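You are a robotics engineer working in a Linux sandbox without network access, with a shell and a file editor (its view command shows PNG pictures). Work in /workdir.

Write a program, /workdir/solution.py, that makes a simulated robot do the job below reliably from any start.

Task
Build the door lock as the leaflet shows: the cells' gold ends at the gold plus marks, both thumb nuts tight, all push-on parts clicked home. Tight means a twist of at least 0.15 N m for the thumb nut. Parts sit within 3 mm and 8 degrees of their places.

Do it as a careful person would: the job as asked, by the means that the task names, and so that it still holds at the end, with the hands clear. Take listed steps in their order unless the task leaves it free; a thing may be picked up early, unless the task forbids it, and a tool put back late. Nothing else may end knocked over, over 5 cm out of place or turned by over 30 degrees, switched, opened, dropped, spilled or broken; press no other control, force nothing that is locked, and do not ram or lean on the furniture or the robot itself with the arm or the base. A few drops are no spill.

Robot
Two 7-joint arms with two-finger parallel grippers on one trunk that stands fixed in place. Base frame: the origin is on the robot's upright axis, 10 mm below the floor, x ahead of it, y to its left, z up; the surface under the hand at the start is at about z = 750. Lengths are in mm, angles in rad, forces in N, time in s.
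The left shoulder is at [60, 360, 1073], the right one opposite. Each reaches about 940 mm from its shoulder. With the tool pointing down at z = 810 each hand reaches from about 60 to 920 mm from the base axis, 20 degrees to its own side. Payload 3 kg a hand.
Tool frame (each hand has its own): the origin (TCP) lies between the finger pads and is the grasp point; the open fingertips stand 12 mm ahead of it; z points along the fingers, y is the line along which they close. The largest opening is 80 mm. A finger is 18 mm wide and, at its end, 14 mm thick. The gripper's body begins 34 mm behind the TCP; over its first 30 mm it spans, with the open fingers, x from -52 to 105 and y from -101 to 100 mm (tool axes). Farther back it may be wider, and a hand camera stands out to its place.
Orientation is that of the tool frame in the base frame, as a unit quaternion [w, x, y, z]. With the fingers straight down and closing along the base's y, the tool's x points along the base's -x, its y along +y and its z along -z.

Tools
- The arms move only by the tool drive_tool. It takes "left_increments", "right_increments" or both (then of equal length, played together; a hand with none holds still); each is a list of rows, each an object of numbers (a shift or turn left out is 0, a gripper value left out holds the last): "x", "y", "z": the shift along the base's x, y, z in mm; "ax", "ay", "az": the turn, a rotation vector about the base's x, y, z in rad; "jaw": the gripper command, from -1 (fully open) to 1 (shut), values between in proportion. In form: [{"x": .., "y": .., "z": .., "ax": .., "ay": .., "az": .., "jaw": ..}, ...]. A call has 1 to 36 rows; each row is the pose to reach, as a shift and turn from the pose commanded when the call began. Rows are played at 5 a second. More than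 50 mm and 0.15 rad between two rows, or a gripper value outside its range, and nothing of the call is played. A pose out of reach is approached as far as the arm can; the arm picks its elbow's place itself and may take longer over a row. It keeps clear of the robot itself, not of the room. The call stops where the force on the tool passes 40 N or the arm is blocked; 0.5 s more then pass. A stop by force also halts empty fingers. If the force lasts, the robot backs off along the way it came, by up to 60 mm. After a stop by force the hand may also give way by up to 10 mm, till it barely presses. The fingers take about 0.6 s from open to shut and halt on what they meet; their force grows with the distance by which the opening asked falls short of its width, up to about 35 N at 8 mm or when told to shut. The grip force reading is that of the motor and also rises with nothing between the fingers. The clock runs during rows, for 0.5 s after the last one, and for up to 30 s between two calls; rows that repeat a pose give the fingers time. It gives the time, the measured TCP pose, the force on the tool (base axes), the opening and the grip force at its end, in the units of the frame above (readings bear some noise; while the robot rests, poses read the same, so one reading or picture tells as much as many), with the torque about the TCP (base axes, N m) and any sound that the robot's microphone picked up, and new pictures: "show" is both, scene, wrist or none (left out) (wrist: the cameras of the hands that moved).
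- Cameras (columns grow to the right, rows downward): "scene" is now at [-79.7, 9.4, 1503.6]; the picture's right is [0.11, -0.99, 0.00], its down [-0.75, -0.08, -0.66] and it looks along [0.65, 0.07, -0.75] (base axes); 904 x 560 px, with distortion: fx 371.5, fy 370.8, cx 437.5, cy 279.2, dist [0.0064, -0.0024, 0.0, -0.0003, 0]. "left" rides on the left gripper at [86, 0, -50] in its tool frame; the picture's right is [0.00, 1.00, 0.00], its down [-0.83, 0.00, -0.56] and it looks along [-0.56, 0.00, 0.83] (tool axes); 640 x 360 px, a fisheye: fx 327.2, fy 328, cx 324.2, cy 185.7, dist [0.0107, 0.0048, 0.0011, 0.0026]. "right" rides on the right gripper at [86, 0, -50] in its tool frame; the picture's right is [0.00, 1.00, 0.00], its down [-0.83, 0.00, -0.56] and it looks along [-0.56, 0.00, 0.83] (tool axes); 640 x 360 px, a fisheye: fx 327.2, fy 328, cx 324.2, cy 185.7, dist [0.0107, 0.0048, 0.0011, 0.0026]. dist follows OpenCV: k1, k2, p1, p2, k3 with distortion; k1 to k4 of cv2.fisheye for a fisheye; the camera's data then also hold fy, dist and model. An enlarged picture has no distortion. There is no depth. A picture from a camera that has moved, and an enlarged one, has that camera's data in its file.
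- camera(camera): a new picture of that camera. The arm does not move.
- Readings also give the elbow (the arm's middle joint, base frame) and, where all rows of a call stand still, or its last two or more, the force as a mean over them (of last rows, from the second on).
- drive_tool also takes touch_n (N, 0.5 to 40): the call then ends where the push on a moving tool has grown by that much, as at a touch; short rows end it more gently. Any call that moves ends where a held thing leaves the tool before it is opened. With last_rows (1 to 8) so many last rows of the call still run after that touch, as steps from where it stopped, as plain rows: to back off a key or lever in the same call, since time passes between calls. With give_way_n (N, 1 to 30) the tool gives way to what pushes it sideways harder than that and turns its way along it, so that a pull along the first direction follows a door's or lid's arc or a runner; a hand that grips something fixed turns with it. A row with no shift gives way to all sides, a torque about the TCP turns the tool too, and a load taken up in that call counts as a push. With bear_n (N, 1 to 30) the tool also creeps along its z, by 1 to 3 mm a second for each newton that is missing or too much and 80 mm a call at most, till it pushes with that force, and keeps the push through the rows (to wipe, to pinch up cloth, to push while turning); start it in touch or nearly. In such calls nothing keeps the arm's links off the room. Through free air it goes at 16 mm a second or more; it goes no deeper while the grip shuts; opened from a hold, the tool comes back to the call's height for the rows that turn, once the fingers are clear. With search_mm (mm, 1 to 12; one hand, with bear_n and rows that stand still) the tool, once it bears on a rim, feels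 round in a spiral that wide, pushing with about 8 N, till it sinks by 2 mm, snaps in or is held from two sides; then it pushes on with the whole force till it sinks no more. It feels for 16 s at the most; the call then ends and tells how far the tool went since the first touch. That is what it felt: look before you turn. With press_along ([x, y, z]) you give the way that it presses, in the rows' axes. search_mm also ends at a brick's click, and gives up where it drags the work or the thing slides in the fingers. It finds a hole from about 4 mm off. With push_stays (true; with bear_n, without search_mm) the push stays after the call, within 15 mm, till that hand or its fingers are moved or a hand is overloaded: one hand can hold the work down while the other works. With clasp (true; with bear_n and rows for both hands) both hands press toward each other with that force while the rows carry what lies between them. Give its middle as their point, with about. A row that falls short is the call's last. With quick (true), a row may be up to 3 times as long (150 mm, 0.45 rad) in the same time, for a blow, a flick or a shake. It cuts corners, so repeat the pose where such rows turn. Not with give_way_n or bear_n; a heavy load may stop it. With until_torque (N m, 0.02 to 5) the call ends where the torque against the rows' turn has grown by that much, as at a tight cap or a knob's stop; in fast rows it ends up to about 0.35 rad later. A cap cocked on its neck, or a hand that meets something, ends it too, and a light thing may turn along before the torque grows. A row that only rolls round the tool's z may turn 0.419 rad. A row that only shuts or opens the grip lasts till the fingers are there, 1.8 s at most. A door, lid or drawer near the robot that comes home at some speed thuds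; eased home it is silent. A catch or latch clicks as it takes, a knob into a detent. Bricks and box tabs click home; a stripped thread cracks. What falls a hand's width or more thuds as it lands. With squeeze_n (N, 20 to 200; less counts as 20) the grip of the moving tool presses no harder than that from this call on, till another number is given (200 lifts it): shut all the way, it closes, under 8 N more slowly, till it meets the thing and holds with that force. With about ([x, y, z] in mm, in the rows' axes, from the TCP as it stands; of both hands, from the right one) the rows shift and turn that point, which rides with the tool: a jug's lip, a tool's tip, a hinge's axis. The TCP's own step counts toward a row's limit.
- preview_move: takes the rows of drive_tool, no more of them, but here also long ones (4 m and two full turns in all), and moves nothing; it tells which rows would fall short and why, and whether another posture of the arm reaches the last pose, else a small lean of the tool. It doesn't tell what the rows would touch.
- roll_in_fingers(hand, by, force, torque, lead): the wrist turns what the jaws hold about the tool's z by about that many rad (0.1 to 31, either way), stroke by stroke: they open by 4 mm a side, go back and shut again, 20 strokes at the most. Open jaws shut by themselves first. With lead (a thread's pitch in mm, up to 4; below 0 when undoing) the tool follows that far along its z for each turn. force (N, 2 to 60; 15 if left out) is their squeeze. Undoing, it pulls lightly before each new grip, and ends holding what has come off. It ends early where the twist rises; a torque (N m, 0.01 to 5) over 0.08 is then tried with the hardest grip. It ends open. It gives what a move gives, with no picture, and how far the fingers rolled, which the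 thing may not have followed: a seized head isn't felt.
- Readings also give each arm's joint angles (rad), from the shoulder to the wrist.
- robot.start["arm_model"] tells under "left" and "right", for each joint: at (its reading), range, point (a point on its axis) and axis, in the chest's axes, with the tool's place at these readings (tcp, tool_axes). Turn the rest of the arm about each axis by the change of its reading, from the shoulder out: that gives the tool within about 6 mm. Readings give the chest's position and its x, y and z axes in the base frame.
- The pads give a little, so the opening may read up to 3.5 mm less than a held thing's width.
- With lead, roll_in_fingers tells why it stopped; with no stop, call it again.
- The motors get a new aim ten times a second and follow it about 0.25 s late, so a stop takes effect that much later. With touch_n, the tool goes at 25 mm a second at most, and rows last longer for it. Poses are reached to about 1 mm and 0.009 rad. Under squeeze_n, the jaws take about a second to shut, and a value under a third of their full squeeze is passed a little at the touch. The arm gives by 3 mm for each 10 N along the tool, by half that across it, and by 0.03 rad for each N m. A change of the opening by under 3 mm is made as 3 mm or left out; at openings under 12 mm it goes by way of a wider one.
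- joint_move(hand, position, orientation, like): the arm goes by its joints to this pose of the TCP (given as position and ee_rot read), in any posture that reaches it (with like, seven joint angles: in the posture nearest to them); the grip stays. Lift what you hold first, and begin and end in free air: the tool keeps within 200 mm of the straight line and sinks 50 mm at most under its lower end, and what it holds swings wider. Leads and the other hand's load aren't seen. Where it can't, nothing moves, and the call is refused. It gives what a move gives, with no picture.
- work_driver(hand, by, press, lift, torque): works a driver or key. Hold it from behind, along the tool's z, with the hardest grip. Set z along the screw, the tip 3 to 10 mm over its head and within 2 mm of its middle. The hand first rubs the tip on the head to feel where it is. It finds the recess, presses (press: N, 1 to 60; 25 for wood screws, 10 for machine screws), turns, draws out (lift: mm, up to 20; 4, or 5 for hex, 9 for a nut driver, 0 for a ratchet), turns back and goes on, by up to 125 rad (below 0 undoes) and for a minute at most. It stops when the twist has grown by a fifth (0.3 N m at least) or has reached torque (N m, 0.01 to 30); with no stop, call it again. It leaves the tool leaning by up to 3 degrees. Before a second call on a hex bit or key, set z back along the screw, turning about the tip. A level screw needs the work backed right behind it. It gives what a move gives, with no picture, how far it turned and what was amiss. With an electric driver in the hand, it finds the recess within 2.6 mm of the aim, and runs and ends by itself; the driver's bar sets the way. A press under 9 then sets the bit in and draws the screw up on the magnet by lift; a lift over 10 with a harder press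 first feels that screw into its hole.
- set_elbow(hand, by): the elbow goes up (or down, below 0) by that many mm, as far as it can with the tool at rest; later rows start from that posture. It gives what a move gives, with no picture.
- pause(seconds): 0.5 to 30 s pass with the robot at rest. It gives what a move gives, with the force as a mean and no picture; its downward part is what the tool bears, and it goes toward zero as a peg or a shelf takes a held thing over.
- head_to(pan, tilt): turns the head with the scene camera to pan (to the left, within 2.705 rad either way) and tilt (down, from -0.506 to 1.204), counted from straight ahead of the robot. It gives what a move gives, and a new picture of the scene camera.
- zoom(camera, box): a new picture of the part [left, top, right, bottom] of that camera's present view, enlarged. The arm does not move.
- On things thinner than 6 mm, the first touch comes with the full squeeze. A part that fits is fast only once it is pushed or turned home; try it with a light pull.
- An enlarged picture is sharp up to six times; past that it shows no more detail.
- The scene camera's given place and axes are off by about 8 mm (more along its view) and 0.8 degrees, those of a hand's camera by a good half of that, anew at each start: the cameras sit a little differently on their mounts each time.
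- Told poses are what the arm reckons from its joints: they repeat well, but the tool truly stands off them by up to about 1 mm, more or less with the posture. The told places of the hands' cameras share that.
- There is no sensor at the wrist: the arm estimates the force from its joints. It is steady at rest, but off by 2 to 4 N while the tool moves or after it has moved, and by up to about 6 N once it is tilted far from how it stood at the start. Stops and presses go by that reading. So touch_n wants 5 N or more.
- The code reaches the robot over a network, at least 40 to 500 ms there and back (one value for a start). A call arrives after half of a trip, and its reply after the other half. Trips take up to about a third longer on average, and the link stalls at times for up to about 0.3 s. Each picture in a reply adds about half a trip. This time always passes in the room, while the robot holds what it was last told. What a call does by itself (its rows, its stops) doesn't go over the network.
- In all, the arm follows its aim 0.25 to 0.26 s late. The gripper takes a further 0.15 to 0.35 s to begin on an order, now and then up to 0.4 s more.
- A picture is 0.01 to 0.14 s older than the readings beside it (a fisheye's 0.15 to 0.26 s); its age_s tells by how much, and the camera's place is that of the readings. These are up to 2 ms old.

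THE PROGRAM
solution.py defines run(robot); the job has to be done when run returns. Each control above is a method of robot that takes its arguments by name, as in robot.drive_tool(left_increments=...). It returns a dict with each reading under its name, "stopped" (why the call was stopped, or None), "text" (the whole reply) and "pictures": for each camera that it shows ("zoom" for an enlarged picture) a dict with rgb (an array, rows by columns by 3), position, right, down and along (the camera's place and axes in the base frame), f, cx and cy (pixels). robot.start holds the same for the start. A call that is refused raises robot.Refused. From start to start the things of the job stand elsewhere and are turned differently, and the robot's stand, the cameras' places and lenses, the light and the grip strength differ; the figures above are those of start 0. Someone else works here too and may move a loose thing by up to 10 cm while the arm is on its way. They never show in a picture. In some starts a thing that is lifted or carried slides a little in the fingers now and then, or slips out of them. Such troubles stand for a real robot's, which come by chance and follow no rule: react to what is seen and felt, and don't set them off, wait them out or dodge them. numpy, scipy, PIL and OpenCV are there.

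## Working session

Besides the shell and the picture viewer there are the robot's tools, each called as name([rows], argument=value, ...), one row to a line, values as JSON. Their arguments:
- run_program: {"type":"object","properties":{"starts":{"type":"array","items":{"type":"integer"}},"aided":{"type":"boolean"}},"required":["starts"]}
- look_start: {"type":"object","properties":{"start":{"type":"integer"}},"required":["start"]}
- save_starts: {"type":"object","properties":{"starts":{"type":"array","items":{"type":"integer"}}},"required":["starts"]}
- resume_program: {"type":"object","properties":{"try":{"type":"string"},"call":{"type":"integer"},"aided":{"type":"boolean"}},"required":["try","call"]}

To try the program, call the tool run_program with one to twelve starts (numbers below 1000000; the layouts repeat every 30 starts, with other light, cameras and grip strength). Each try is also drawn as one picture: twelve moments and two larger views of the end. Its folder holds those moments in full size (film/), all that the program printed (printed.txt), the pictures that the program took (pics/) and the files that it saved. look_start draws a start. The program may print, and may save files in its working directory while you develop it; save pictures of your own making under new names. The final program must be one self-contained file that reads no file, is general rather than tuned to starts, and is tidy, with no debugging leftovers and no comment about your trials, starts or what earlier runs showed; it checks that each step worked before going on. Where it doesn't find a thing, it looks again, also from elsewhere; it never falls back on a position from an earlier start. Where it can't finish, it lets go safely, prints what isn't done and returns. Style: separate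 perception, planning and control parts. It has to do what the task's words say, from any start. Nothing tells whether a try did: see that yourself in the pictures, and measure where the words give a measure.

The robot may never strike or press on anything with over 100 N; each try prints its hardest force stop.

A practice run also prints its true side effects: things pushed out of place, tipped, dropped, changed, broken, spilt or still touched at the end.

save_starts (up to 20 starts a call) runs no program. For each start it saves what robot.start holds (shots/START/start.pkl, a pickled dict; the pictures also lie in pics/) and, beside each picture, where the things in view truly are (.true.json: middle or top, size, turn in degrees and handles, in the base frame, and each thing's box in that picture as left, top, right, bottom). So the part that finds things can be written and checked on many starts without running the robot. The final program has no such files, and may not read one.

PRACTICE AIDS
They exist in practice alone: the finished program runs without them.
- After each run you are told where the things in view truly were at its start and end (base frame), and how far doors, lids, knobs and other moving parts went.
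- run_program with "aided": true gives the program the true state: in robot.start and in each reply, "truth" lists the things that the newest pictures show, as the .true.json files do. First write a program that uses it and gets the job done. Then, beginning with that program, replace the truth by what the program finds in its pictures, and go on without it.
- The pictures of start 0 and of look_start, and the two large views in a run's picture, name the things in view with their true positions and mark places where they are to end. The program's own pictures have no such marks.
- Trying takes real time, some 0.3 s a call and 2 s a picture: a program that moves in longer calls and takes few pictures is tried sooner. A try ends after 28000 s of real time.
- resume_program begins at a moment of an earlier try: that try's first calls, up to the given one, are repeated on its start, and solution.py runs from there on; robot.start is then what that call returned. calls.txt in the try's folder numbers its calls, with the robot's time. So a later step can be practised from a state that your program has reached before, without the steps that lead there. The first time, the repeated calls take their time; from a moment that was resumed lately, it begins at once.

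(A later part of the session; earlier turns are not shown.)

```bash
cd /workdir && cat src/a_head.py src/b_shape.py src/c_parts.py
```

```text
"""Builds the door lock of the leaflet with two arms.

Geometry    poses as 4x4 matrices
Models      the parts as solids, and their seats in the case
Perception  finds the parts in pictures by their colours and by fitting the models' edges
Planning    kinematics, clearances, and the choice of hands, grips and places
Control     guarded arm and finger moves
Job         the leaflet's steps, each checked before the next

Lengths are in mm, angles in rad, forces in N.
"""
from dataclasses import dataclass, field
from functools import cached_property
from itertools import product

import cv2
import numpy as np
from scipy.ndimage import gaussian_filter1d
from scipy.spatial.transform import Rotation

# =====================================================================================
# Geometry
# =====================================================================================

X, Y, Z = np.eye(3)
DOWN = np.diag([-1.0, 1.0, -1.0])


def turn(vector):
    return Rotation.from_rotvec(vector).as_matrix()


def turn_vector(matrix):
    return Rotation.from_matrix(matrix[:3, :3]).as_rotvec()


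def pose(position=(0, 0, 0), rotation=None):
    matrix = np.eye(4)
    matrix[:3, 3] = position
    if rotation is not None:
        matrix[:3, :3] = rotation
    return matrix


def flat_pose(x, y, z, yaw=0.0):
    return pose((x, y, z), turn(Z * yaw))


def inverse(matrix):
    return pose(-matrix[:3, :3].T @ matrix[:3, 3], matrix[:3, :3].T)


def apply(matrix, points):
    return np.asarray(points, float) @ matrix[:3, :3].T + matrix[:3, 3]


def shifted(matrix, vector):
    return pose(matrix[:3, 3] + vector, matrix[:3, :3])


def nudged(matrix, change):
    """The pose shifted by change[:3] and turned by change[3:6], both in its own axes."""
    return matrix @ pose(change[:3], turn(change[3:6]))


def offset(start, end):
    """The change for which nudged(start, change) is end."""
    step = inverse(start) @ end
    return np.r_[step[:3, 3], turn_vector(step)]


def yaw_of(matrix):
    return np.arctan2(matrix[1, 0] - matrix[0, 1], matrix[0, 0] + matrix[1, 1])


def tilt_of(matrix):
    return np.arccos(np.clip(matrix[2, 2], -1, 1))


def direction(yaw):
    return np.array([np.cos(yaw), np.sin(yaw), 0.0])


def tool_pose(position, heading, lean=(0, 0, 0)):
    """The tool pointing down, its camera looking toward heading, then leant by a level rotation vector."""
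    return pose(position, turn(lean) @ turn(Z * heading) @ DOWN)


def heading_of(tool):
    return yaw_of(tool[:3, :3] @ DOWN)


def lean_of(tool):
    return turn_vector(tool[:3, :3] @ DOWN @ turn(-Z * heading_of(tool)))


def wrap(angle, period=2 * np.pi):
    return (angle + period / 2) % period - period / 2


def unit(vectors):
    return vectors / (np.linalg.norm(vectors, axis=-1, keepdims=True) + 1e-12)


def norm(vector):
    return float(np.linalg.norm(vector))


# =====================================================================================
# Models
# =====================================================================================

class Shape:
    """A thing as solids that block the view, and as points along the edges that show in pictures.

    An edge point has a place on the core of its rounding, a tangent, the normals of the two faces
    that meet there, and the rounding's radius.
    """

    def __init__(self, spacing=1.5):
        self.spacing = spacing
        self.rows = []
        self.boxes = []
        self.rods = []
        self.frame = np.eye(4)      # where the solids' axes lie

    @cached_property
    def edges(self):
        return np.vstack(self.rows)

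    @cached_property
    def corners(self):
        """The corners of the box round all solids."""
        boxes = np.array(self.boxes + [(x - r, y - r, z0, x + r, y + r, z1) for x, y, r, z0, z1 in self.rods])
        return apply(self.frame, list(product(*zip(boxes[:, :3].min(axis=0), boxes[:, 3:].max(axis=0)))))

    def placed(self, frame):
        """A copy of the shape, moved to frame."""
        shape = Shape(self.spacing)
        shape.boxes, shape.rods, shape.frame = self.boxes, self.rods, frame @ self.frame
        directions = [self.edges[:, i:i + 3] @ frame[:3, :3].T for i in (3, 6, 9)]
        shape.rows = [np.hstack([apply(frame, self.edges[:, :3]), *directions, self.edges[:, 12:]])]
        return shape

    def _fractions(self, length):
        count = int(length / self.spacing + 0.37) + 1
        return (np.arange(count)[:, None] + 0.5) / count

    def _add(self, points, tangents, first, second, rounding):
        columns = np.broadcast_arrays(points, tangents, first, second)
        self.rows.append(np.hstack(columns + (np.full((len(points), 1), rounding),)))

    def line(self, start, end, first=Z, second=Z, rounding=0.0):
        start, end = np.array(start, float), np.array(end, float)
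        points = start + self._fractions(norm(end - start)) * (end - start)
        self._add(points, unit(end - start), first, second, rounding)
        return self

    def circle(self, x, y, z, radius, face=Z, side=0, rounding=0.0):
        """A round mark (side 0), an outer rim (side 1) or the rim of a hole (side -1)."""
        angle = 2 * np.pi * self._fractions(2 * np.pi * radius)
        outward = np.cos(angle) * X + np.sin(angle) * Y
        core = (x, y, z) + outward * (radius - side * rounding) - face * rounding
        self._add(core, np.cross(Z, outward), face, side * outward if side else face, rounding)
        return self

    def band(self, z, radius):
        """A mark round the side of a rod on the axis."""
        angle = 2 * np.pi * self._fractions(2 * np.pi * radius)
        outward = np.cos(angle) * X + np.sin(angle) * Y
        self._add(outward * radius + Z * z, np.cross(Z, outward), outward, outward, 0.0)
        return self

    def mark(self, x0, x1, y0, y1, z):
        corners = [(x0, y0, z), (x1, y0, z), (x1, y1, z), (x0, y1, z)]
        for start, end in zip(corners, corners[1:] + corners[:1]):
            self.line(start, end)
        return self

    def box(self, x0, x1, y0, y1, z0, z1, rounding=0.0, show="top sides"):
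        self.boxes.append((x0, y0, z0, x1, y1, z1))
        r = rounding
        corners = [(x0 + r, y0 + r), (x1 - r, y0 + r), (x1 - r, y1 - r), (x0 + r, y1 - r)]
        normals = [-Y, X, Y, -X]
        for i, (corner, normal) in enumerate(zip(corners, normals)):
            following = corners[(i + 1) % 4]
            if "top" in show:
                self.line((*corner, z1 - r), (*following, z1 - r), Z, normal, r)
            if "foot" in show:
                self.line((*corner, z0 + r), (*following, z0 + r), -Z, normal, r)
            if "seam" in show:
                self.line((*corner, z0) + r * normal, (*following, z0) + r * normal, normal, normal)
            if "sides" in show:
                self.line((*corner, z0 + r), (*corner, z1 - r), normal, normals[i - 1], r)
        return self

    def rod(self, x, y, radius, z0, z1, rounding=0.0, show="top sides", solid=True):
        if solid:
            self.rods.append((x, y, radius, z0, z1))
        if "top" in show:
            self.circle(x, y, z1, radius, Z, 1, rounding)
        if "foot" in show:
            self.circle(x, y, z0, radius, -Z, 1, rounding)
        if "sides" in show:
            for way in (1, -1):
                ends = [(x, y, z0 + rounding), (x, y, z1 - rounding)][::way]
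                self.line(*ends, 0 * Z, 0 * Z, radius)
        return self

    def gear(self, count, root, tip, root_width, tip_width, height):
        self.rods.append((0, 0, root, 0, height))
        for k in range(count):
            rotation = turn(Z * 2 * np.pi * k / count)
            outline = [(root, -root_width / 2), (tip, -tip_width / 2), (tip, tip_width / 2), (root, root_width / 2)]
            corners = [rotation @ (x, y, height) for x, y in outline]
            normals = [unit(np.cross(b - a, Z)) for a, b in zip(corners, corners[1:])]
            for a, b, normal in zip(corners, corners[1:], normals):
                self.line(a, b, Z, normal)
            for i in (1, 2):
                self.line(corners[i] - Z * height, corners[i], normals[i - 1], normals[i])
            self.line(corners[1] - Z * height, corners[2] - Z * height, -Z, normals[1])
        return self

    def outline(self, eye):
        """Where the edges lie as seen from eye, and which of them face it."""
        core, tangent, first, second = (self.edges[:, i:i + 3] for i in (0, 3, 6, 9))
        rounding = self.edges[:, 12:]
        distance = np.linalg.norm(eye - core, axis=1, keepdims=True)
        sight = (eye - core) / distance
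        across = unit(np.cross(tangent, sight))
        between = first + second
        across[np.sum(across * between, axis=1) < 0] *= -1
        facing = np.sum(first * sight, axis=1) > 0, np.sum(second * sight, axis=1) > 0
        flank = ~first.any(axis=1)
        crease = facing[0] & facing[1]
        outward = np.where(crease[:, None], unit(between), unit(across + sight * rounding / distance))
        seen = (facing[0] | facing[1] | flank) & ~(crease & (rounding[:, 0] > 1.5))
        return core + outward * rounding, tangent, seen

    def hides(self, points, eye, margin=-0.25):
        """Which of the points lie behind the solids, these grown by margin."""
        points, eye = apply(inverse(self.frame), points), apply(inverse(self.frame), eye)
        hidden = np.zeros(len(points), bool)
        ray = eye - points
        ray[np.abs(ray) < 1e-6] = 1e-6
        near = 0.6 / np.linalg.norm(ray, axis=1)
        for box in self.boxes:
            low, high = (np.subtract(box[:3], margin) - points) / ray, (np.add(box[3:], margin) - points) / ray
            enter, leave = np.minimum(low, high).max(axis=1), np.maximum(low, high).min(axis=1)
            hidden |= (leave > np.maximum(enter, near)) & (enter < 1)
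        square = np.sum(ray[:, :2] ** 2, axis=1)
        for x, y, radius, z0, z1 in self.rods:
            start = points[:, :2] - (x, y)
            middle = -np.sum(start * ray[:, :2], axis=1) / square
            half = middle ** 2 - (np.sum(start ** 2, axis=1) - (radius + margin) ** 2) / square
            half = np.sqrt(np.maximum(half, 0))
            low, high = (z0 - margin - points[:, 2]) / ray[:, 2], (z1 + margin - points[:, 2]) / ray[:, 2]
            enter = np.maximum(middle - half, np.minimum(low, high))
            leave = np.minimum(middle + half, np.maximum(low, high))
            hidden |= (leave > np.maximum(enter, near)) & (enter < 1)
        return hidden

    def distance(self, points):
        """How far the nearest of the points is from the solids; below 0 inside."""
        points = apply(inverse(self.frame), points)
        gaps = [np.maximum(box[:3] - points, points - box[3:]) for box in np.array(self.boxes)]
        for x, y, radius, z0, z1 in self.rods:
            along = np.maximum(z0 - points[:, 2], points[:, 2] - z1)
            gaps.append(np.c_[np.hypot(points[:, 0] - x, points[:, 1] - y) - radius, along])
        return min(np.min(np.linalg.norm(np.maximum(gap, 0), axis=1) + np.minimum(gap.max(axis=1), 0)) for gap in gaps)


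@dataclass
class Body:
    """A shape at a pose, at the size that it has here."""
    shape: Shape
    pose: np.ndarray
    scale: float = 1.0

    def to_world(self, points):
        return apply(self.pose, np.asarray(points, float) * self.scale)

    def to_own(self, points):
        return apply(inverse(self.pose), points) / self.scale

    def at(self, new_pose):
        return Body(self.shape, new_pose, self.scale)

    @property
    def position(self):
        return self.pose[:3, 3]

    @property
    def corners(self):
        return self.to_world(self.shape.corners)

    @property
    def middle(self):
        return self.corners.mean(axis=0)

    @property
    def radius(self):
        return norm(self.corners[0] - self.middle)

    def distance(self, points):
        return self.shape.distance(self.to_own(points)) * self.scale


# The lock at its nominal size; all its parts share one scale, which is measured. A part's origin is
# under its middle. In the case, x points to the cells' end and y to the deadbolt's side.

FLOOR, RIM, COVER_TOP = 4.2, 13.5, 28.2
STUDS = ((-90, -43), (6, 8))
CELL_ROWS, CELL_MIDDLE, MARK_OFFSET = (36, 54, 72, 90), -22, 18


def case_shape():
    shape = Shape(2.0).box(-104.9, 104.7, -57.4, 57.1, 0.2, FLOOR, 1.2, "foot")
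    walls = [(-104.9, 104.7, 54.7, 57.1), (-104.9, 104.7, -57.4, -55), (102.2, 104.7, -55, 55),
             (-104.9, -102.4, -55, 22.9), (-104.9, -102.4, 48.7, 55), (17.6, 23.5, -55, 55)]
    for wall in walls:
        shape.box(*wall, FLOOR, RIM, 0.4, "top")
    shape.mark(-102.4, 17.6, -55, 54.7, FLOOR)
    for k, x in enumerate(CELL_ROWS):
        plus, minus = CELL_MIDDLE + MARK_OFFSET * (-1) ** k, CELL_MIDDLE - MARK_OFFSET * (-1) ** k
        shape.mark(x - 6.5, x + 6.5, plus - 5.8, plus + 5.8, FLOOR).mark(x - 4.6, x + 4.6, minus - 1.25, minus + 1.25, FLOOR)
    ribs = [(-37.9, -18, -29.7, -27.8, 10.3), (-37.9, -18, -53.8, -51.8, 10.3), (-43.2, -41, -47.2, -33.9, 10.3),
            (64.1, 67, 24.2, 41.8, 9.6), (93.2, 96.1, 24.2, 41.8, 9.6),
            (70.3, 89.9, 20.1, 23, 9.6), (70.3, 89.9, 43.1, 46, 9.6),
            (25.7, 101.5, 4.1, 7, 15), (25.7, 101.5, -51, -48.8, 15)]
    ribs += [(x - 1.2, x + 1.2, -39.9, -4.1, 10.9) for x in range(27, 100, 18)]
    ribs += [(x - 1.6, x + 1.6, y - 1.6, y + 1.6, 19.4) for x, y in product((26.4, 99.6), (-53.3, 53.3))]
    for *outline, top in ribs:
        shape.box(*outline, FLOOR, top, 0.4, "top sides seam")
    for x, y in ((-92, 36), (-58, 36), (-58, -2), (-21.5, -2), (-3.55, -20.5)):
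        shape.rod(x, y, 2.5, FLOOR, 16.4, 1.2)
    for x in (-31, 7):
        shape.rod(x, 36, 4.2, FLOOR, 7.6).rod(x, 36, 2.5, 7.6, 14.6, 1.2)
    for x, y in STUDS:
        shape.rod(x, y, 4.9, FLOOR, 24.8).rod(x, y, 2.5, 24.8, 38.1, 1.2)
    for x, y, outer, inner in ((-64.1, -42.2, 8.5, 6.5), (41.9, 32.6, 12.8, 10.7)):
        shape.rod(x, y, outer, FLOOR, 8.6, 0.3, solid=False).circle(x, y, 8.6, inner, Z, -1, 0.3)
    return shape


WHOLE = "top sides foot"


def board_shape():
    shape = Shape(1.0).box(-25, 25, -14, 14, 0, 2, 0.3, "top foot").box(-7.5, 7.5, -7, 7, 2, 12.5, 0.6, WHOLE)
    shape.box(-22, -4, -13.1, -8.4, 2, 6.15, 0.4, WHOLE)
    for side in (-1, 1):
        shape.circle(19 * side, 0, 2, 3.15, Z, -1, 0.2)
        for x in 4.25 + 5 * np.arange(4):
            shape.mark(x - 1.07, x + 1.07, 10.5 * side - 1.8, 10.5 * side + 1.8, 2)
    return shape


def bolt_shape():
    shape = Shape(1.0).box(-40, 30, -11.5, 11.5, 0, 10.4, 0.4, WHOLE).box(-7.5, 7.5, -5.3, 5.3, 10.4, 19, 0.5)
    shape.line((-32.4, -11.5, 10.4), (-32.4, 11.5, 10.4))
    return shape.circle(-17, 0, 10.4, 3, Z, -1, 0.2).circle(17, 0, 10.4, 3, Z, -1, 0.2)


def gear_shape(count, root, root_width, hub):
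    return Shape(0.8).gear(count, root, root + 2.87, root_width, 1.5, 5.9).rod(0, 0, hub, 5.9, 19, 0.8)


def motor_shape():
    shape = Shape(1.0).box(-12.6, -9, -9.9, 9.9, 0.3, 15.3, 1.2, WHOLE).box(-10, 12, -9.5, 9.5, 0, 16.2, 3.2, WHOLE)
    shape.box(12, 28, -2.6, 2.6, 5.2, 10.4, show="")
    for start, end in ((14, 28), (28, 14)):
        shape.line((start, 0, 7.8), (end, 0, 7.8), 0 * Z, 0 * Z, 3.8)
    return shape


def cover_shape(half_length, handle_x, handle_y, handle_top):
    shape = Shape(1.5).box(-half_length, half_length, -57.5, 57.5, 0, 14.65, 0.4, WHOLE)
    return shape.box(handle_x - 18, handle_x + 18, handle_y - 6.5, handle_y + 6.5, 14.65, handle_top, 1.3, WHOLE)


def gear_cover_shape():
    shape = cover_shape(62.6, 5.85, -31.2, 25).mark(-8.3, 20, -35, -27.4, 25)
    for x, y, radius in ((-47.55, -43, 3.06), (48.5, 8, 3.06), (-15.45, -2, 6.17), (30.6, 36, 4.5)):
        shape.circle(x, y, 14.65, radius)
    return shape


def knurled_shape(radius, bottom, shoulder, top_radius, top):
    shape = Shape(0.8).rod(0, 0, radius, bottom, shoulder, 0, "sides foot").circle(0, 0, top, top_radius)
    return shape.rod(0, 0, top_radius - 1, 0, top, show="")


def lying(radius, middle=0.0):
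    """Lays a rod along x, with its top end ahead."""
    return pose((-middle, 0, radius), turn(Y * np.pi / 2))


def cell_shape():
    shape = Shape(1.0).rod(0, 0, 7.08, -24.45, 24.45, 0.8, WHOLE).circle(0, 0, -24.45, 4.8, -Z).band(9.6, 7.08)
    return shape.placed(lying(7.08))


SENSOR_RADIUS, SENSOR_LENGTH = 6.0, 17.45
ROUND, HALF_TURN, FULL_TURN = 0.0, np.pi, 2 * np.pi


def ring(radius, z, count=6):
    return [radius * direction(2 * np.pi * k / count) + Z * z for k in range(count)]


def grid(xs, ys, z):
    return list(product(xs, ys, [z]))


@dataclass(frozen=True, eq=False)
class Kind:
    name: str
    shape: Shape
    symmetry: float             # the turn after which it fits its seat again
    patches: dict               # places on its upper side, by their colour
    width: float                # between the fingers when they close along its y; 0 where they may not
    length: float               # the same along its x
    tips: float                 # height of the fingertips in those grips
    hold: tuple = (0, 0)        # where those grips are
    teeth: int = 0

    @property
    def repeat(self):
        """The turn after which it looks the same again."""
        return FULL_TURN / self.teeth if self.teeth else self.symmetry


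CASE = Kind("case", case_shape(), FULL_TURN,
            {"grey": grid((-80, -45, -10), (-15, 20), FLOOR), "black": grid(CELL_ROWS, (-28, -16), FLOOR)},
            width=9.8, length=9.8, tips=17, hold=STUDS[1])
BOARD = Kind("circuit board", board_shape(), FULL_TURN,
             {"green": grid((-22, -13, 13, 22), (6,), 2) + grid((13, 22), (-6,), 2),
              "black": ring(4, 12.5), "white": grid((-18, -13), (-10.8,), 6.15)},
             width=14, length=15, tips=7.4)
BOLT = Kind("deadbolt", bolt_shape(), FULL_TURN,
            {"grey": grid((-26, 25), (-7, 0, 7), 10.4), "gold": grid((-36,), (-7, 0, 7), 10.4)},
            width=10.6, length=15, tips=12)
YELLOW_GEAR = Kind("yellow gear", gear_shape(16, 8.7, 2.9, 6.2).circle(0, 0, 19, 2.92, Z, -1), ROUND,
                   {"gold": ring(4.6, 19) + ring(7.5, 5.9)}, width=12.4, length=12.4, tips=12, teeth=16)
WHITE_GEAR = Kind("white gear", gear_shape(22, 12.9, 3.15, 6.7).circle(0, 0, 19, 2.92, Z, -1), ROUND,
                  {"white": ring(5, 19) + ring(10.5, 5.9)}, width=13.4, length=13.4, tips=12, teeth=22)
BLACK_GEAR = Kind("black gear", gear_shape(32, 19.4, 3.45, 6.7).rod(0, 0, 5.5, 19, 26, 0.3).rod(0, 0, 3.9, 26, 36.65, 1.2),
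                  ROUND, {"black": ring(10, 5.9) + ring(17, 5.9)}, width=13.4, length=13.4, tips=12, teeth=32)
SENSOR = Kind("sensor", Shape(0.8).rod(0, 0, SENSOR_RADIUS, 0, SENSOR_LENGTH, 1.5, WHOLE), ROUND,
              {"red": ring(3, SENSOR_LENGTH)}, width=12, length=12, tips=10.7)
LYING_SENSOR = Kind("lying sensor", SENSOR.shape.placed(lying(SENSOR_RADIUS, SENSOR_LENGTH / 2)), HALF_TURN,
                    {"red": grid((-5, 0, 5), (-1, 1), 12)}, width=12, length=0, tips=2)
MOTOR = Kind("motor", motor_shape(), FULL_TURN,
             {"grey": grid((-4, 6), (-4, 4), 16.2), "red": grid((-11,), (-5, 0, 5), 15.3), "white": grid((19, 24), (0,), 11)},
             width=19.5, length=0, tips=10.6)
GEAR_COVER = Kind("gear cover", gear_cover_shape(), FULL_TURN,
                  {"black": grid((0, 25, 50), (-10, 20, 48), 14.65), "blue": grid((-3, 6, 15), (-31.2,), 25)},
                  width=13, length=36, tips=16.3, hold=(5.85, -31.2))
NUT = Kind("thumb nut", knurled_shape(10.9, 3.4, 10.8, 10.32, 11.6).circle(0, 0, 11.6, 2.95), ROUND,
           {"grey": ring(7, 11.6)}, width=21.8, length=21.8, tips=3)
BUTTON = Kind("button", Shape(0.8).rod(0, 0, 10.47, 3.3, 12.55, 1.2, WHOLE).rod(0, 0, 4, 0, 3.3, show=""), ROUND,
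              {"green": ring(7, 12.55)}, width=21, length=21, tips=5)
KNOB = Kind("knob", knurled_shape(16.9, 1, 15, 15.7, 16.05), ROUND,
            {"gold": ring(12, 16.05) + ring(4, 16.05)}, width=33.8, length=33.8, tips=5)
RELAY = Kind("relay", Shape(0.8).box(-12.25, 12.25, -9.2, 9.2, 0, 17.4, 1.0, WHOLE), HALF_TURN,
             {"blue": grid((-9, 0, 9), (-6, 6), 17.4)}, width=18.4, length=24.5, tips=11)
BUZZER = Kind("buzzer", Shape(0.8).rod(0, 0, 9.9, 0, 15.9, 1.2, WHOLE).circle(0, 0, 15.9, 6.46), ROUND,
              {"black": ring(8.2, 15.9), "gold": ring(3.5, 15.9)}, width=19.8, length=19.8, tips=11)
CELL = Kind("cell", cell_shape(), FULL_TURN,
            {"green": grid((-19, -8, 3), (-1, 1), 14.2), "gold": grid((14, 20), (-1, 1), 14.2)}, width=0, length=50, tips=8)
CELL_COVER = Kind("battery cover", cover_shape(41.85, 0, 0, 24), HALF_TURN,
                  {"black": grid((-30, 0, 30), (-45, -25, 25, 45), 14.65) + grid((-10, 0, 10), (0,), 24)},
                  width=13, length=36, tips=16.3)

FINGERTIP = 12.0        # how far the fingertips stand ahead of the TCP


def fingers_shape(opening):
    """The fingers in the tool's frame, with those of their edges that the hand's camera sees well."""
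    shape = Shape(0.7)
    for side in (-1, 1):
        def at(x, out, z):
            return x, side * (opening / 2 + out), z
        shape.box(-8.5, 8.5, *sorted(side * (opening / 2 + np.array([0, 13.9]))), -5, 9.5, show="")
        shape.box(-10, 10, *sorted(side * (opening / 2 + np.array([8, 27]))), -40, -8, show="")
        for out in (9.3, 14.2):
            shape.line(at(8.8, out, -4), at(8.8, out, 8), X, X)
        shape.line(at(8.8, 2, 9.85), at(8.8, 11, 9.85), X, X).line(at(-8.8, 1.5, -5.3), at(-8.8, 6, -5.3), X, X)
    return shape
```

```bash
cd /workdir && cat src/d_view.py
```

```text
# =====================================================================================
# Perception
# =====================================================================================

class View:
    """An enlarged picture, which has no distortion, and the pose of its camera."""

    def __init__(self, picture, mount_error=np.zeros(6)):
        axes = np.array([picture["right"], picture["down"], picture["along"]], float).T
        self.told = pose(picture["position"], Rotation.from_matrix(axes).as_matrix())
        self.picture, self.mount_error = picture, mount_error
        self.pose = nudged(self.told, mount_error)
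        self.rgb = picture["rgb"]
        self.f = picture["f"]
        self.centre = np.array([picture["cx"], picture["cy"]])
        self.size = np.array(self.rgb.shape[1::-1])

    @property
    def eye(self):
        return self.pose[:3, 3]

    @cached_property
    def smooth(self):
        return cv2.GaussianBlur(self.rgb.astype(np.float32), (0, 0), 1.0)

    def around(self, point, radius):
        """The part of the view within radius mm of the point."""
        middle, half = np.clip(self.project(point), 0, self.size), radius / self.pixel_size(point) + 8
        (left, top), (right, bottom) = np.clip([middle - half, middle + half], 0, self.size).astype(int)
        cx, cy = self.centre - (left, top)
        return View(dict(self.picture, rgb=self.rgb[top:bottom, left:right], cx=cx, cy=cy), self.mount_error)

    def project(self, points, camera=None):
        local = apply(inverse(self.pose if camera is None else camera), points)
        return local[..., :2] / np.maximum(local[..., 2:], 1.0) * self.f + self.centre

    def on_level(self, pixels, height, up=Z):
        """The points at that height along up which show at the pixels."""
        pixels = (np.asarray(pixels, float) - self.centre) / self.f
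        rays = np.concatenate([pixels, np.ones_like(pixels[..., :1])], axis=-1) @ self.pose[:3, :3].T
        return self.eye + rays * (height - self.eye @ up) / (rays @ up)[..., None]

    def pixel_size(self, points):
        return apply(inverse(self.pose), points)[..., 2] / self.f

    def contains(self, pixels, margin=3):
        return np.all((pixels > margin) & (pixels < self.size - 1 - margin), axis=-1)

    def colours(self, pixels):
        grid = np.atleast_2d(pixels).astype(np.float32)
        grid = grid[None] if grid.ndim == 2 else grid
        found = cv2.remap(self.smooth, grid[..., 0], grid[..., 1], cv2.INTER_LINEAR, borderMode=cv2.BORDER_REPLICATE)
        return found.reshape(*np.shape(pixels)[:-1], 3)

    def unhidden(self, points, blockers, margin=1.0):
        seen = self.contains(self.project(points))
        for blocker in blockers:
            seen[seen] = ~blocker.shape.hides(blocker.to_own(points[seen]), blocker.to_own(self.eye), margin)
        return seen

    def edges_of(self, body, blockers=(), most=2000):
        """The body's edge points in sight: their rows in the shape, own places, pixels and normals in the picture."""
        eye = body.to_own(self.eye)
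        own, tangent, seen = body.shape.outline(eye)
        seen[seen] = self.unhidden(body.to_world(own[seen]), blockers)
        seen[seen] = ~body.shape.hides(own[seen], eye)
        rows = np.flatnonzero(seen)
        rows = rows[np.linspace(0, len(rows) - 1, min(most, len(rows))).round().astype(int)]
        own, tangent = own[rows], tangent[rows]
        pixels = self.project(body.to_world(own))
        along = unit(self.project(body.to_world(own + 0.1 * tangent)) - pixels)
        return rows, own, pixels, along[:, ::-1] * (1, -1)


@dataclass
class Matches:
    """Edge points of a body, each with the nearby edge that a view shows."""
    view: View
    rows: np.ndarray
    own: np.ndarray
    normals: np.ndarray
    found: np.ndarray
    weights: np.ndarray
    pixel_size: np.ndarray

    def misses(self, body, camera=None):
        """How far, in mm, each edge point lies off its edge."""
        pixels = self.view.project(body.to_world(self.own), camera)
        return np.sum((pixels - self.found) * self.normals, axis=1) * self.pixel_size


def match_edges(view, body, reach, blockers=()):
    """Searches across each edge of the body, by about reach mm, for a step in colour."""
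    rows, own, pixels, normals = view.edges_of(body, blockers)
    pixel_size = view.pixel_size(body.to_world(own))
    if len(rows) == 0:
        return Matches(view, rows, own, normals, pixels, np.zeros(0), pixel_size)
    spread = np.maximum(reach / pixel_size, 1.2)[:, None]
    half = int(min(2 * np.median(spread), 60)) + 3
    steps = np.arange(-half - 1, half + 2)
    track = pixels[:, None] + steps[None, :, None] * normals[:, None]
    along = (normals[:, ::-1] * (1, -1))[:, None]
    profile = sum(view.colours(track + k * along) for k in (-1.5, 0, 1.5)) / 3
    step = np.linalg.norm(profile[:, 2:] - profile[:, :-2], axis=2) / 2
    strength = step / (step + 3.0)
    peak = (step[:, 1:-1] > step[:, :-2]) & (step[:, 1:-1] >= step[:, 2:])
    merit = peak * strength[:, 1:-1] ** 2 * np.exp(-0.5 * (steps[2:-2] / spread) ** 2)
    each, best = np.arange(len(rows)), merit.argmax(axis=1)
    before, top, after = (step[each, best + k] for k in range(3))
    shift = steps[best + 2] + np.clip(0.5 * (after - before) / (2 * top - before - after + 1e-6), -0.5, 0.5)
    found = pixels + shift[:, None] * normals
    weights = strength[each, best + 1] ** 2 * (merit[each, best] > 0.01) * view.contains(found)
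    return Matches(view, rows, own, normals, found, weights, pixel_size)


EDGE_NOISE = 0.35      # mm; well above a single point's noise, since neighbours err alike


def robust_step(misses_at, weights, reach, values, spreads, centre=0.0):
    """One damped Gauss-Newton step on values, which are known beforehand to lie within spreads of centre."""
    spreads = np.asarray(spreads, float)
    misses = misses_at(values)
    slopes = np.array([(misses_at(values + 1e-3 * spread * direction) - misses) / 1e-3
                       for spread, direction in zip(spreads, np.eye(len(values)))]).T
    change = np.zeros(len(values))
    for _ in range(4):
        left = misses + slopes @ change
        weight = weights / (1 + (left / (0.5 * reach)) ** 2) ** 2 / EDGE_NOISE ** 2
        normal = slopes.T @ (slopes * weight[:, None]) + np.eye(len(values))
        change = -np.linalg.solve(normal, slopes.T @ (weight * misses) + (values - centre) / spreads)
    return values + change * spreads


def support(matches, body, tolerance=0.3):
    """The share of the body's edges in sight that the pictures bear out."""
    count = sum(len(m.rows) for m in matches)
    near = [np.abs(m.misses(body)) < np.maximum(tolerance, 1.2 * m.pixel_size) for m in matches]
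    return sum(np.sum((m.weights > 0.1) & close) for m, close in zip(matches, near)) / max(count, 20)


def edge_profiles(matches, steps):
    """How clearly an edge runs along each edge point at each step, in mm, across it."""
    across, along = matches.normals[:, None], matches.normals[:, None, ::-1] * (1, -1)
    track = matches.found[:, None] + (steps / matches.pixel_size[:, None])[..., None] * across
    rise, stray = (np.sum((matches.view.colours(track + way) - matches.view.colours(track - way)) ** 2, axis=2) / 4
                   for way in (across, along))
    whole = rise + stray + 1e-6
    level = 2.0 + 0.5 * gaussian_filter1d(np.sqrt(whole), 3, axis=1)
    return (rise / whole) ** 3 * whole / (whole + level ** 2)


def best_basin(sights, moved, change, spreads, scatter):
    """Climbs the edge profiles from many changes scattered round this one, and returns the best that it comes to."""
    body, matches = moved(change), []
    for view, blockers in sights:
        rows, own, pixels, normals = view.edges_of(body, blockers, most=500 // len(sights))
        if len(rows):
            matches.append(Matches(view, rows, own, normals, pixels, np.ones(len(rows)), view.pixel_size(body.to_world(own))))
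    if not matches:
        return change
    slopes = np.array([np.concatenate([m.misses(moved(change + 1e-3 * step)) for m in matches]) / 1e-3
                       for step in np.diag(spreads)]).T
    doubt = max(scatter * norm(slopes) / np.sqrt(len(slopes)), 1.2)
    steps = np.linspace(-3.5, 3.5, 81) * doubt
    pitch, apart = steps[1] - steps[0], steps[:, None] - steps
    profiles = np.vstack([edge_profiles(m, steps) for m in matches])
    trials = scatter * np.random.default_rng(0).normal(size=(300, len(spreads))) * np.linspace(0, 1.5, 300)[:, None]

    def read(table):
        return table[np.arange(len(table)), np.clip(np.round(trials @ slopes.T / pitch).astype(int) + 40, 0, 80)]

    for blur in np.geomspace(0.8 * doubt, max(0.25, 1.3 * pitch), 12):
        kernel = np.exp(-0.5 * (apart / blur) ** 2) * pitch / (2.5 * blur)
        strength = profiles @ kernel
        pull = profiles @ (kernel * apart) / (strength + 0.05)
        trust = 50 / (len(slopes) * blur ** 2)
        normal = 0.6 * trust * slopes.T @ slopes + np.eye(len(spreads))
        trials += np.linalg.solve(normal, (trust * read(pull) @ slopes - trials - change / spreads).T).T
    merit = 150 * read(strength).mean(axis=1) - 0.5 * np.sum((trials + change / spreads) ** 2, axis=1)
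    return change + trials[merit.argmax()] * spreads


def fit_body(sights, body, spreads, frame=None):
    """Moves the body onto its edges in the (view, blockers) pairs. Returns the body and its support.

    It may shift and turn by about spreads, along and about the axes of frame. A seventh spread frees its size.
    """
    frame = pose(body.position) if frame is None else frame
    in_frame = inverse(frame) @ body.pose

    def moved(change):
        return Body(body.shape, nudged(frame, change) @ in_frame, body.scale * (1 + sum(change[6:])))

    spreads, change = np.array(spreads, float), np.zeros(len(spreads))
    for scatter in (1.0, 0.4):
        change = best_basin(sights, moved, change, spreads, scatter)
    for reach in (0.6, 0.4, 0.3, 0.3):
        matches = [match_edges(view, moved(change), reach, blockers) for view, blockers in sights]
        change = robust_step(lambda c: np.concatenate([m.misses(moved(c)) for m in matches]),
                             np.concatenate([m.weights for m in matches]), reach, change, spreads)
    return moved(change), support(matches, moved(change))


class EdgeMap:
    """How clearly each place of a view lies on an edge of each direction, at a coarser pixel size."""
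    DIRECTIONS = 8

    def __init__(self, view, shrink):
        self.view, self.shrink = view, max(shrink, 1.0)
        image = cv2.GaussianBlur(view.rgb.astype(np.float32), (0, 0), max(0.5 * self.shrink, 0.8))
        image = cv2.resize(image, None, fx=1 / self.shrink, fy=1 / self.shrink, interpolation=cv2.INTER_LINEAR)
        across, down = (cv2.Scharr(image, cv2.CV_32F, *order) / 32 for order in ((1, 0), (0, 1)))
        whole = np.sqrt(np.sum(across ** 2 + down ** 2, axis=2)) + 1e-6
        level = 3.0 + 0.6 * cv2.GaussianBlur(whole, (0, 0), 2.5)
        layers = []
        for angle in np.arange(self.DIRECTIONS) * np.pi / self.DIRECTIONS:
            part = np.linalg.norm(across * np.cos(angle) + down * np.sin(angle), axis=2)
            layers.append((part / whole) ** 8 * whole ** 2 / (whole ** 2 + level ** 2))
        self.layers = np.array(layers, np.float32)

    def scan(self, body, radius, blockers=()):
        """Slides the body across the picture by up to radius mm. Returns the best score and the shift in pixels."""
        _, _, pixels, normals = self.view.edges_of(body, blockers, most=160)
        if len(pixels) < 12:
            return 0.0, np.zeros(2)
        cells = np.round((pixels + 0.5) / self.shrink - 0.5).astype(int)
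        layer = np.round(np.arctan2(normals[:, 1], normals[:, 0]) / np.pi * self.DIRECTIONS).astype(int)
        reach = int(radius / self.view.pixel_size(body.middle) / self.shrink) + 1
        padded = self._padded(reach)
        total = np.zeros((2 * reach + 1,) * 2, np.float32)
        for k, (u, v) in zip(layer % self.DIRECTIONS, cells):
            total += padded[k, v:v + 2 * reach + 1, u:u + 2 * reach + 1]
        v, u = np.unravel_index(total.argmax(), total.shape)
        return total[v, u] / len(keep), (np.array([u, v]) - reach) * self.shrink

    def _padded(self, reach):
        if getattr(self, "_reach", None) != reach:
            self._reach = reach
            self._store = np.pad(self.layers, ((0, 0), (reach, reach + 2), (reach, reach + 2)))
        return self._store


def search_level(view, bodies, radius, blockers=(), grain=0.7, up=Z):
    """Tries each body, slid on its level by up to radius mm. Returns (score, body) pairs, the best first."""
    edge_map = EdgeMap(view, grain / view.pixel_size(bodies[0].middle))
    results = []
    for body in bodies:
        score, shift = edge_map.scan(body, radius, blockers)
        middle = body.to_world(body.shape.edges[:, :3].mean(axis=0))
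        step = view.on_level(view.project(middle) + shift, middle @ up, up) - middle
        results.append((score, body.at(shifted(body.pose, step))))
    return sorted(results, key=lambda result: -result[0])
```

```bash
cd /workdir && cat src/e_survey.py src/f_calib.py src/h_reach.py src/m_control.py
```

```text
# Ranges of hue (degrees), saturation and brightness.
COLOURS = {"red": ((-25, 18), (0.45, 1), (0.25, 2)), "gold": ((14, 65), (0.36, 1), (0.2, 2)),
           "green": ((85, 178), (0.3, 1), (0.15, 2)), "blue": ((180, 250), (0.36, 1), (0.35, 2)),
           "black": ((-30, 330), (0, 0.45), (0, 0.42)), "grey": ((-30, 330), (0, 0.3), (0.25, 2)),
           "white": ((-30, 330), (0, 0.25), (0.72, 2))}


def has_colour(rgb, names):
    """Which of the pixels, 0 to 1 with white at 1, have one of the named colours."""
    hsv = cv2.cvtColor(np.float32(rgb).reshape(1, -1, 3), cv2.COLOR_RGB2HSV).reshape(rgb.shape)
    hsv[..., 0] = (hsv[..., 0] + 30) % 360 - 30
    ranges = [np.transpose(COLOURS[name]) for name in names]
    return np.any([np.all((hsv >= low) & (hsv <= high), axis=-1) for low, high in ranges], axis=0)


def colour_match(view, kind, body, white, blockers=()):
    """The share of the kind's patches that show their colour where the body is."""
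    shares = []
    for name, places in kind.patches.items():
        points = body.to_world(places)
        points = points[view.unhidden(points, blockers) & view.unhidden(points, [body], -0.5)]
        if len(points):
            shares.append(np.mean(has_colour(view.colours(view.project(points)) / white, [name])))
    return np.mean(shares) if shares else 0.0


@dataclass
class Sighting:
    kind: Kind
    body: Body
    support: float
    colour: float

    @property
    def merit(self):
        return self.support + 0.7 * self.colour


def spot(view, kind, guesses, radius, white, blockers=(), spreads=(3, 3, 1, 0.002, 0.002, 0.1)):
    """The best sighting of the kind, turned any way, within radius of one of the guessed bodies."""
    size = guesses[0].radius
    view = view.around(guesses[0].middle, 1.1 * size + radius)
    grain = max(0.8, size / 35)
    count = int(kind.repeat * size / (4 * grain)) + 1
    turned = [guess.at(guess.pose @ flat_pose(0, 0, 0, kind.repeat * k / count)) for guess in guesses for k in range(count)]
    ranked = search_level(view, turned, radius, blockers, grain)[:12]
    ranked.sort(key=lambda found: -found[0] - 0.3 * colour_match(view, kind, found[1], white, blockers))
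    sightings = []
    for _, body in ranked[:2]:
        body, share = fit_body([(view, blockers)], body, spreads)
        sightings.append(Sighting(kind, body, share, colour_match(view, kind, body, white, blockers)))
    return max(sightings, key=lambda sighting: sighting.merit)


def stitch(pictures):
    """Joins enlarged pictures of one camera into one picture."""
    focal = pictures[0]["f"]
    spans = [(np.array([(0, 0), p["rgb"].shape[1::-1]]) - (p["cx"], p["cy"])) * focal / p["f"] for p in pictures]
    low, high = np.min(spans, axis=(0, 1)), np.max(spans, axis=(0, 1))
    size = tuple(int(length) for length in high - low)
    rgb = np.zeros((size[1], size[0], 3), np.uint8)
    for picture, span in zip(pictures, spans):
        matrix = np.c_[np.eye(2) * focal / picture["f"], span[0] - low]
        cv2.warpAffine(picture["rgb"], matrix, size, rgb, borderMode=cv2.BORDER_TRANSPARENT)
    return dict(pictures[0], rgb=rgb, cx=-low[0], cy=-low[1])


def regions(mask, least=30):
    """The pixels of each connected region of the mask, the largest first."""
    _, labels, stats, _ = cv2.connectedComponentsWithStats(mask.astype(np.uint8), connectivity=4)
    found = [np.argwhere(labels[top:top + height, left:left + width] == label)[:, ::-1] + (left, top)
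             for label, (left, top, width, height, area) in enumerate(stats) if label and area >= least]
    return sorted(found, key=len, reverse=True)


def hull_mask(pixels, shape):
    hull = cv2.convexHull(np.round(pixels).astype(np.int32))
    return cv2.fillConvexPoly(np.zeros(shape, np.uint8), hull, 1).astype(bool)


class Survey:
    """The table as the head's camera shows it: where it is bare, and what lies on it."""
    SHRINK = 2

    def __init__(self, view, level):
        self.view, self.level = view, level
        rgb = cv2.GaussianBlur(view.rgb, (0, 0), 1.2)[::self.SHRINK, ::self.SHRINK].astype(np.float32)
        brightness = rgb.min(axis=2)
        self.white = np.median(rgb[brightness >= np.percentile(brightness, 97)], axis=0)
        self.rgb = rgb / self.white
        bare = self._bare(rgb)
        self.table = hull_mask(regions(cv2.erode(bare.astype(np.uint8), np.ones((7, 7))))[0], bare.shape)
        self.unexplained = self.table & ~bare
        self.leaflet = self._leaflet()

    @staticmethod
    def _bare(rgb):
        """The pixels that have the table's tone, which may change slowly across the picture."""
        red, green, blue = np.log(rgb + 12).transpose(2, 0, 1)
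        tone = np.dstack([(red + green + blue) / 0.66, (blue - red) / 0.1, (2 * green - red - blue) / 0.1])
        height, width = red.shape
        usual = np.median(tone[height // 3:height * 3 // 4, width // 3:width * 2 // 3], axis=(0, 1))
        for limit in (1.5, 1.2, 1.0):
            bare = np.linalg.norm(tone - usual, axis=2) < limit
            sums = cv2.resize(np.dstack([tone * bare[..., None], bare]), None, fx=0.125, fy=0.125, interpolation=cv2.INTER_AREA)
            sums = cv2.resize(cv2.GaussianBlur(sums, (0, 0), 4), (width, height))
            usual = sums[..., :3] / (sums[..., 3:] + 1e-6)
        return np.linalg.norm(tone - usual, axis=2) < 1.0

    def _on_table(self, pixels, height=0.0):
        return self.view.on_level(np.asarray(pixels) * self.SHRINK, self.level + height)

    def _leaflet(self):
        """A wall over the leaflet's lower edge, as a list of no or one body."""
        papers = regions(self.unexplained & has_colour(self.rgb, ["white"]), least=1500)
        if not papers:
            return []
        columns = np.unique(papers[0][:, 0])
        rim = np.array([(column, papers[0][papers[0][:, 0] == column, 1].max()) for column in columns])
        half = len(rim) // 2
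        slope = np.median((rim[-half:, 1] - rim[:half, 1]) / (rim[-half:, 0] - rim[:half, 0]))
        line = slope * columns + np.median(rim[:, 1] - slope * columns)
        ends = np.c_[columns, line + 3][np.abs(rim[:, 1] - line) < 2][[0, -1]]
        above = papers[0][papers[0][:, 1] < np.interp(papers[0][:, 0], columns, line)]
        self._explain(np.vstack([above, ends]))
        left, right = self._on_table(ends)
        wall = Shape().box(0, 150, -3, norm(left - right) + 3, 0, 360, show="")
        return [Body(wall, flat_pose(*right, np.arctan2(right[0] - left[0], left[1] - right[1])))]

    def _explain(self, pixels):
        self.unexplained &= cv2.dilate(hull_mask(pixels, self.table.shape).astype(np.uint8), np.ones((5, 5))) == 0

    def _outline(self, body):
        return self.view.project(body.to_world(body.shape.outline(body.to_own(self.view.eye))[0])) / self.SHRINK

    def _sightings(self, kind, scales):
        """The best sighting of the kind in each region that has its colours and is large enough."""
        mask = np.zeros(self.table.shape, np.uint8)
        mask[self.unexplained] = has_colour(self.rgb[self.unexplained], kind.patches)
        model = Body(kind.shape, np.eye(4), np.mean(scales))
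        for region in regions(cv2.morphologyEx(mask, cv2.MORPH_CLOSE, np.ones((3, 3)))):
            points = self._on_table(region, model.middle[2])
            guess = pose((points.min(axis=0) + points.max(axis=0)) / 2 - model.middle * Z)
            outline = np.float32(self._outline(model.at(guess)))
            colours = self.rgb[region[:, 1], region[:, 0]]
            if len(region) < 0.3 * cv2.contourArea(cv2.convexHull(outline)):
                continue
            if not all(has_colour(colours, [name]).any() for name in kind.patches):
                continue
            surplus = cv2.minEnclosingCircle(np.float32(region))[1] - cv2.minEnclosingCircle(outline)[1]
            radius = abs(surplus) * self.SHRINK * self.view.pixel_size(guess[:3, 3]) + norm(model.middle[:2]) + 6
            spreads = (5, 5, 0.1, 0.002, 0.002, 0.1, 0.01 + np.ptp(scales) / 4)
            yield spot(self.view, kind, [Body(kind.shape, guess, scale) for scale in scales], radius, self.white, (), spreads)

    def find(self, kinds, scales):
        """A sighting of each of the kinds that shows; a kind may be listed several times."""
        wanted, found = list(kinds), []
        sightings = [sighting for kind in dict.fromkeys(kinds) for sighting in self._sightings(kind, scales)]
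        self.all = sightings
        for sighting in sorted(sightings, key=lambda s: -s.merit):
            outline = self._outline(sighting.body)
            free = np.mean(self.unexplained[hull_mask(outline, self.table.shape)])
            if sighting.kind in wanted and sighting.merit > 0.9 and free > 0.5:
                wanted.remove(sighting.kind)
                found.append(sighting)
                self._explain(outline)
        return found


def lock_on(view, body, radius, blockers=()):
    """The edge matches of a body whose place in the view is only roughly known, and their support."""
    middle = body.to_world(view.edges_of(body)[1].mean(axis=0))
    toward = view.eye - middle
    guesses = [body.at(shifted(body.pose, toward * share)) for share in np.arange(-0.1, 0.101, 0.02)]
    grain = norm(toward) / 120
    frame = pose(middle, view.pose[:3, :3])
    fits = [fit_body([(view, blockers)], guess, (grain, grain, 3 * grain, 0.01, 0.01, 0.012), frame)
            for _, guess in search_level(view, guesses, radius, blockers, grain, frame[:3, 2])[:3]]
    best, share = max(fits, key=lambda fit: fit[1])
    return match_edges(view, best, 0.3, blockers), share


MOUNT_SPREADS = (5, 5, 8, 0.008, 0.008, 0.008)
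POSTURE_SPREADS = (0.4, 0.4, 0.4, 0.002, 0.002, 0.002)


def fit_mount(finger_views, fingers, case_sights, case):
    """How a hand's camera truly sits, from views of its own fingers and of the case. Returns that and the case."""
    on_fingers = [lock_on(view, fingers, 14) for view in finger_views]
    on_case = [lock_on(view, case, 40, blockers) for view, blockers in case_sights]
    fit_mount.shares = [round(float(s), 2) for _, s in on_fingers + on_case]
    on_fingers = [matches for matches, share in on_fingers if share > 0.5]
    on_case = [matches for matches, share in on_case if share > 0.5]

    def case_at(values):
        return Body(case.shape, nudged(case.pose, values[6:12]), case.scale * (1 + values[12]))

    def misses_at(values):
        postures = values[13:].reshape(-1, 6)
        body = case_at(values)
        return np.concatenate([m.misses(fingers, nudged(m.view.told, values)) for m in on_fingers] +
                              [m.misses(body, nudged(nudged(m.view.told, values), posture))
                               for m, posture in zip(on_case, postures)])

    spreads = np.r_[MOUNT_SPREADS, 30, 30, 15, 0.001, 0.001, 0.05, 0.03, POSTURE_SPREADS * len(on_case)]
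    values = np.zeros(len(spreads))
    weights = np.concatenate([matches.weights for matches in on_fingers + on_case])
    for reach in (100, 30, 3, 1, 0.5, 0.5):
        values = robust_step(misses_at, weights, reach, values, spreads)
    fit_mount.values = values
    fit_mount.res = [np.round(np.median(np.abs(m.misses(fingers, nudged(m.view.told, values)))), 2) for m in on_fingers]
    return values[:6], case_at(values)


# =====================================================================================
# Planning
# =====================================================================================

class Reach:
    """The tool poses that an arm can take, and paths that keep within them."""
    UPPER_ARM, FOREARM, WRIST_OFFSET, HAND_LENGTH = 326.6, 392.8, 88.0, 207.0
    FOREARM_BEND = 0.211        # between the forearm's axis and the line from the elbow to the wrist
    TWIST_RANGE = 2.86          # of the last joint, either way from its middle

    def __init__(self, side):
        self.shoulder = np.array([60.0, 360.0 * side, 1073.0])
        self.middle_twist = -0.785 * side

    def coordinates(self, tool):
        """Distance and azimuth from the shoulder, height, twist of the last joint, and lean."""
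        x, y, _ = tool[:3, 3] - self.shoulder
        azimuth = np.arctan2(y, x)
        twist = wrap(heading_of(tool) - azimuth - self.middle_twist)
        return np.r_[np.hypot(x, y), azimuth, tool[2, 3], twist, lean_of(tool)]

    def tool_at(self, coordinates):
        distance, azimuth, height, twist = coordinates[:4]
        x, y, _ = self.shoulder + distance * direction(azimuth)
        return tool_pose((x, y, height), azimuth + self.middle_twist + twist, coordinates[4:])

    def azimuth(self, point):
        return np.arctan2(point[1] - self.shoulder[1], point[0] - self.shoulder[0])

    def twisted(self, point, twist):
        """The upright tool at the point, with the last joint so far from its middle."""
        return tool_pose(point, self.azimuth(point) + self.middle_twist + twist)

    def path(self, start, end, step=40.0):
        """Poses from start to end, swinging round the shoulder."""
        first, last = self.coordinates(start), self.coordinates(end)
        change = last - first
        length = norm([change[0], change[1] * max(first[0], last[0]), change[2]])
        angle = abs(change[1] + change[3]) + norm(change[4:])
        count = int(max(length / step, angle / 0.14)) + 1
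        return [self.tool_at(first + change * (k + 1) / count) for k in range(count)]

    def allows(self, tool, spare=0.0):
        axis = tool[:3, 2]
        flange = tool[:3, 3] - self.HAND_LENGTH * axis - self.shoulder
        wrist = flange - self.WRIST_OFFSET * unit(flange - (flange @ axis) * axis)
        stretch = norm(wrist)
        if not 235 + spare < stretch < 703 - spare:
            return False
        fold = np.arccos((self.FOREARM ** 2 + stretch ** 2 - self.UPPER_ARM ** 2) / (2 * self.FOREARM * stretch))
        wrist_bend = np.arccos(wrist @ axis / stretch) - fold - self.FOREARM_BEND
        _, azimuth, _, twist, *lean = self.coordinates(tool)
        sideways = abs(direction(azimuth) @ lean)
        return wrist_bend > -0.45 and abs(twist) < self.TWIST_RANGE - 0.15 - 0.8 * sideways - spare / 100


# =====================================================================================
# Control
# =====================================================================================

class Setback(Exception):
    """A step did not go as planned; the job looks again and takes it up anew."""


class Rig:
    """The robot, with its latest readings and a count of the snaps that it has heard."""

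    def __init__(self, robot):
        self.robot, self.reading, self.snaps = robot, robot.start, 0

    def move(self, control, **arguments):
        self.reading = getattr(self.robot, control)(**arguments)
        sounds = [line for line in self.reading["text"].splitlines() if line.startswith("heard")]
        self.snaps += any("snap" in line or "click" in line for line in sounds)
        return self.reading

    def zoom(self, camera, box):
        return self.robot.zoom(camera=camera, box=[float(edge) for edge in box])["pictures"]["zoom"]


class Arm:
    """One arm with its gripper and its camera."""

    def __init__(self, rig, name):
        self.rig, self.name = rig, name
        side = 1 if name == "left" else -1
        self.reach = Reach(side)
        self.rest = tool_pose((420, 500 * side, 1120), 0.0)
        self.aim = self.pose        # the pose last commanded, from which rows count
        self.lens = rig.reading["pictures"][name]
        self.mount = inverse(self.pose) @ View(self.lens).told
        self.mount_error = np.zeros(6)

    def read(self, name):
        return np.array(self.rig.reading[f"{self.name}_{name}"], float)

    @property
    def pose(self):
        return pose(self.read("position"), Rotation.from_quat(np.roll(self.read("ee_rot"), -1)).as_matrix())

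    @property
    def width(self):
        return float(self.read("width"))

    @property
    def fingers(self):
        return Body(fingers_shape(self.width), self.pose)

    def look(self, points, margin=10):
        """An enlarged view round the points."""
        local = apply(inverse(nudged(self.pose @ self.mount, self.mount_error)), points)
        angle = np.arctan2(np.linalg.norm(local[:, :2], axis=1), local[:, 2])
        pixels = (self.lens["cx"], self.lens["cy"]) + self.lens["f"] * angle[:, None] * unit(local[:, :2])
        size = np.array(self.lens["rgb"].shape[1::-1])
        low, high = np.clip(pixels.min(axis=0), 0, size), np.clip(pixels.max(axis=0), 0, size)
        half = np.clip((high - low) / 2 + margin, 50, (230, size[1] / 2 - 1))
        middle = np.clip((low + high) / 2, half, size - half)
        return View(self.rig.zoom(self.name, np.r_[middle - half, middle + half]), self.mount_error)

    def follow(self, poses, opening=None, **guards):
        """Drives through the poses. Returns why the arm stopped short, or None."""
        for first in range(0, len(poses), 20):
            rows = []
            for target in poses[first:first + 20]:
                change = np.r_[target[:3, 3] - self.aim[:3, 3], turn_vector(target @ inverse(self.aim))]
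                rows.append(dict(zip(("x", "y", "z", "ax", "ay", "az"), change.tolist())))
                if opening is not None:
                    rows[-1]["jaw"] = float(np.clip(1 - opening / 40, -1, 1))
            stopped = self.rig.move("drive_tool", **{f"{self.name}_increments": rows}, **guards)["stopped"]
            self.aim = self.pose if stopped else target
            if stopped:
                return stopped
        return None

    def glide(self, *targets, opening=None, step=40.0):
        """Moves through free air by way of the targets, and checks the arrival."""
        for _ in range(3):
            legs = zip((self.aim, *targets), targets)
            poses = [point for start, end in legs for point in self.reach.path(start, end, step)]
            stopped = self.follow(poses + poses[-1:], opening)
            if stopped:
                raise Setback(f"the {self.name} arm was stopped: {stopped}")
            miss = offset(self.aim, self.pose)
            if norm(miss[:3]) < 1.5 and norm(miss[3:]) < 0.02:
                return
            self.aim, targets = self.pose, targets[-1:]
        raise Setback(f"the {self.name} arm fell short of its aim")
```

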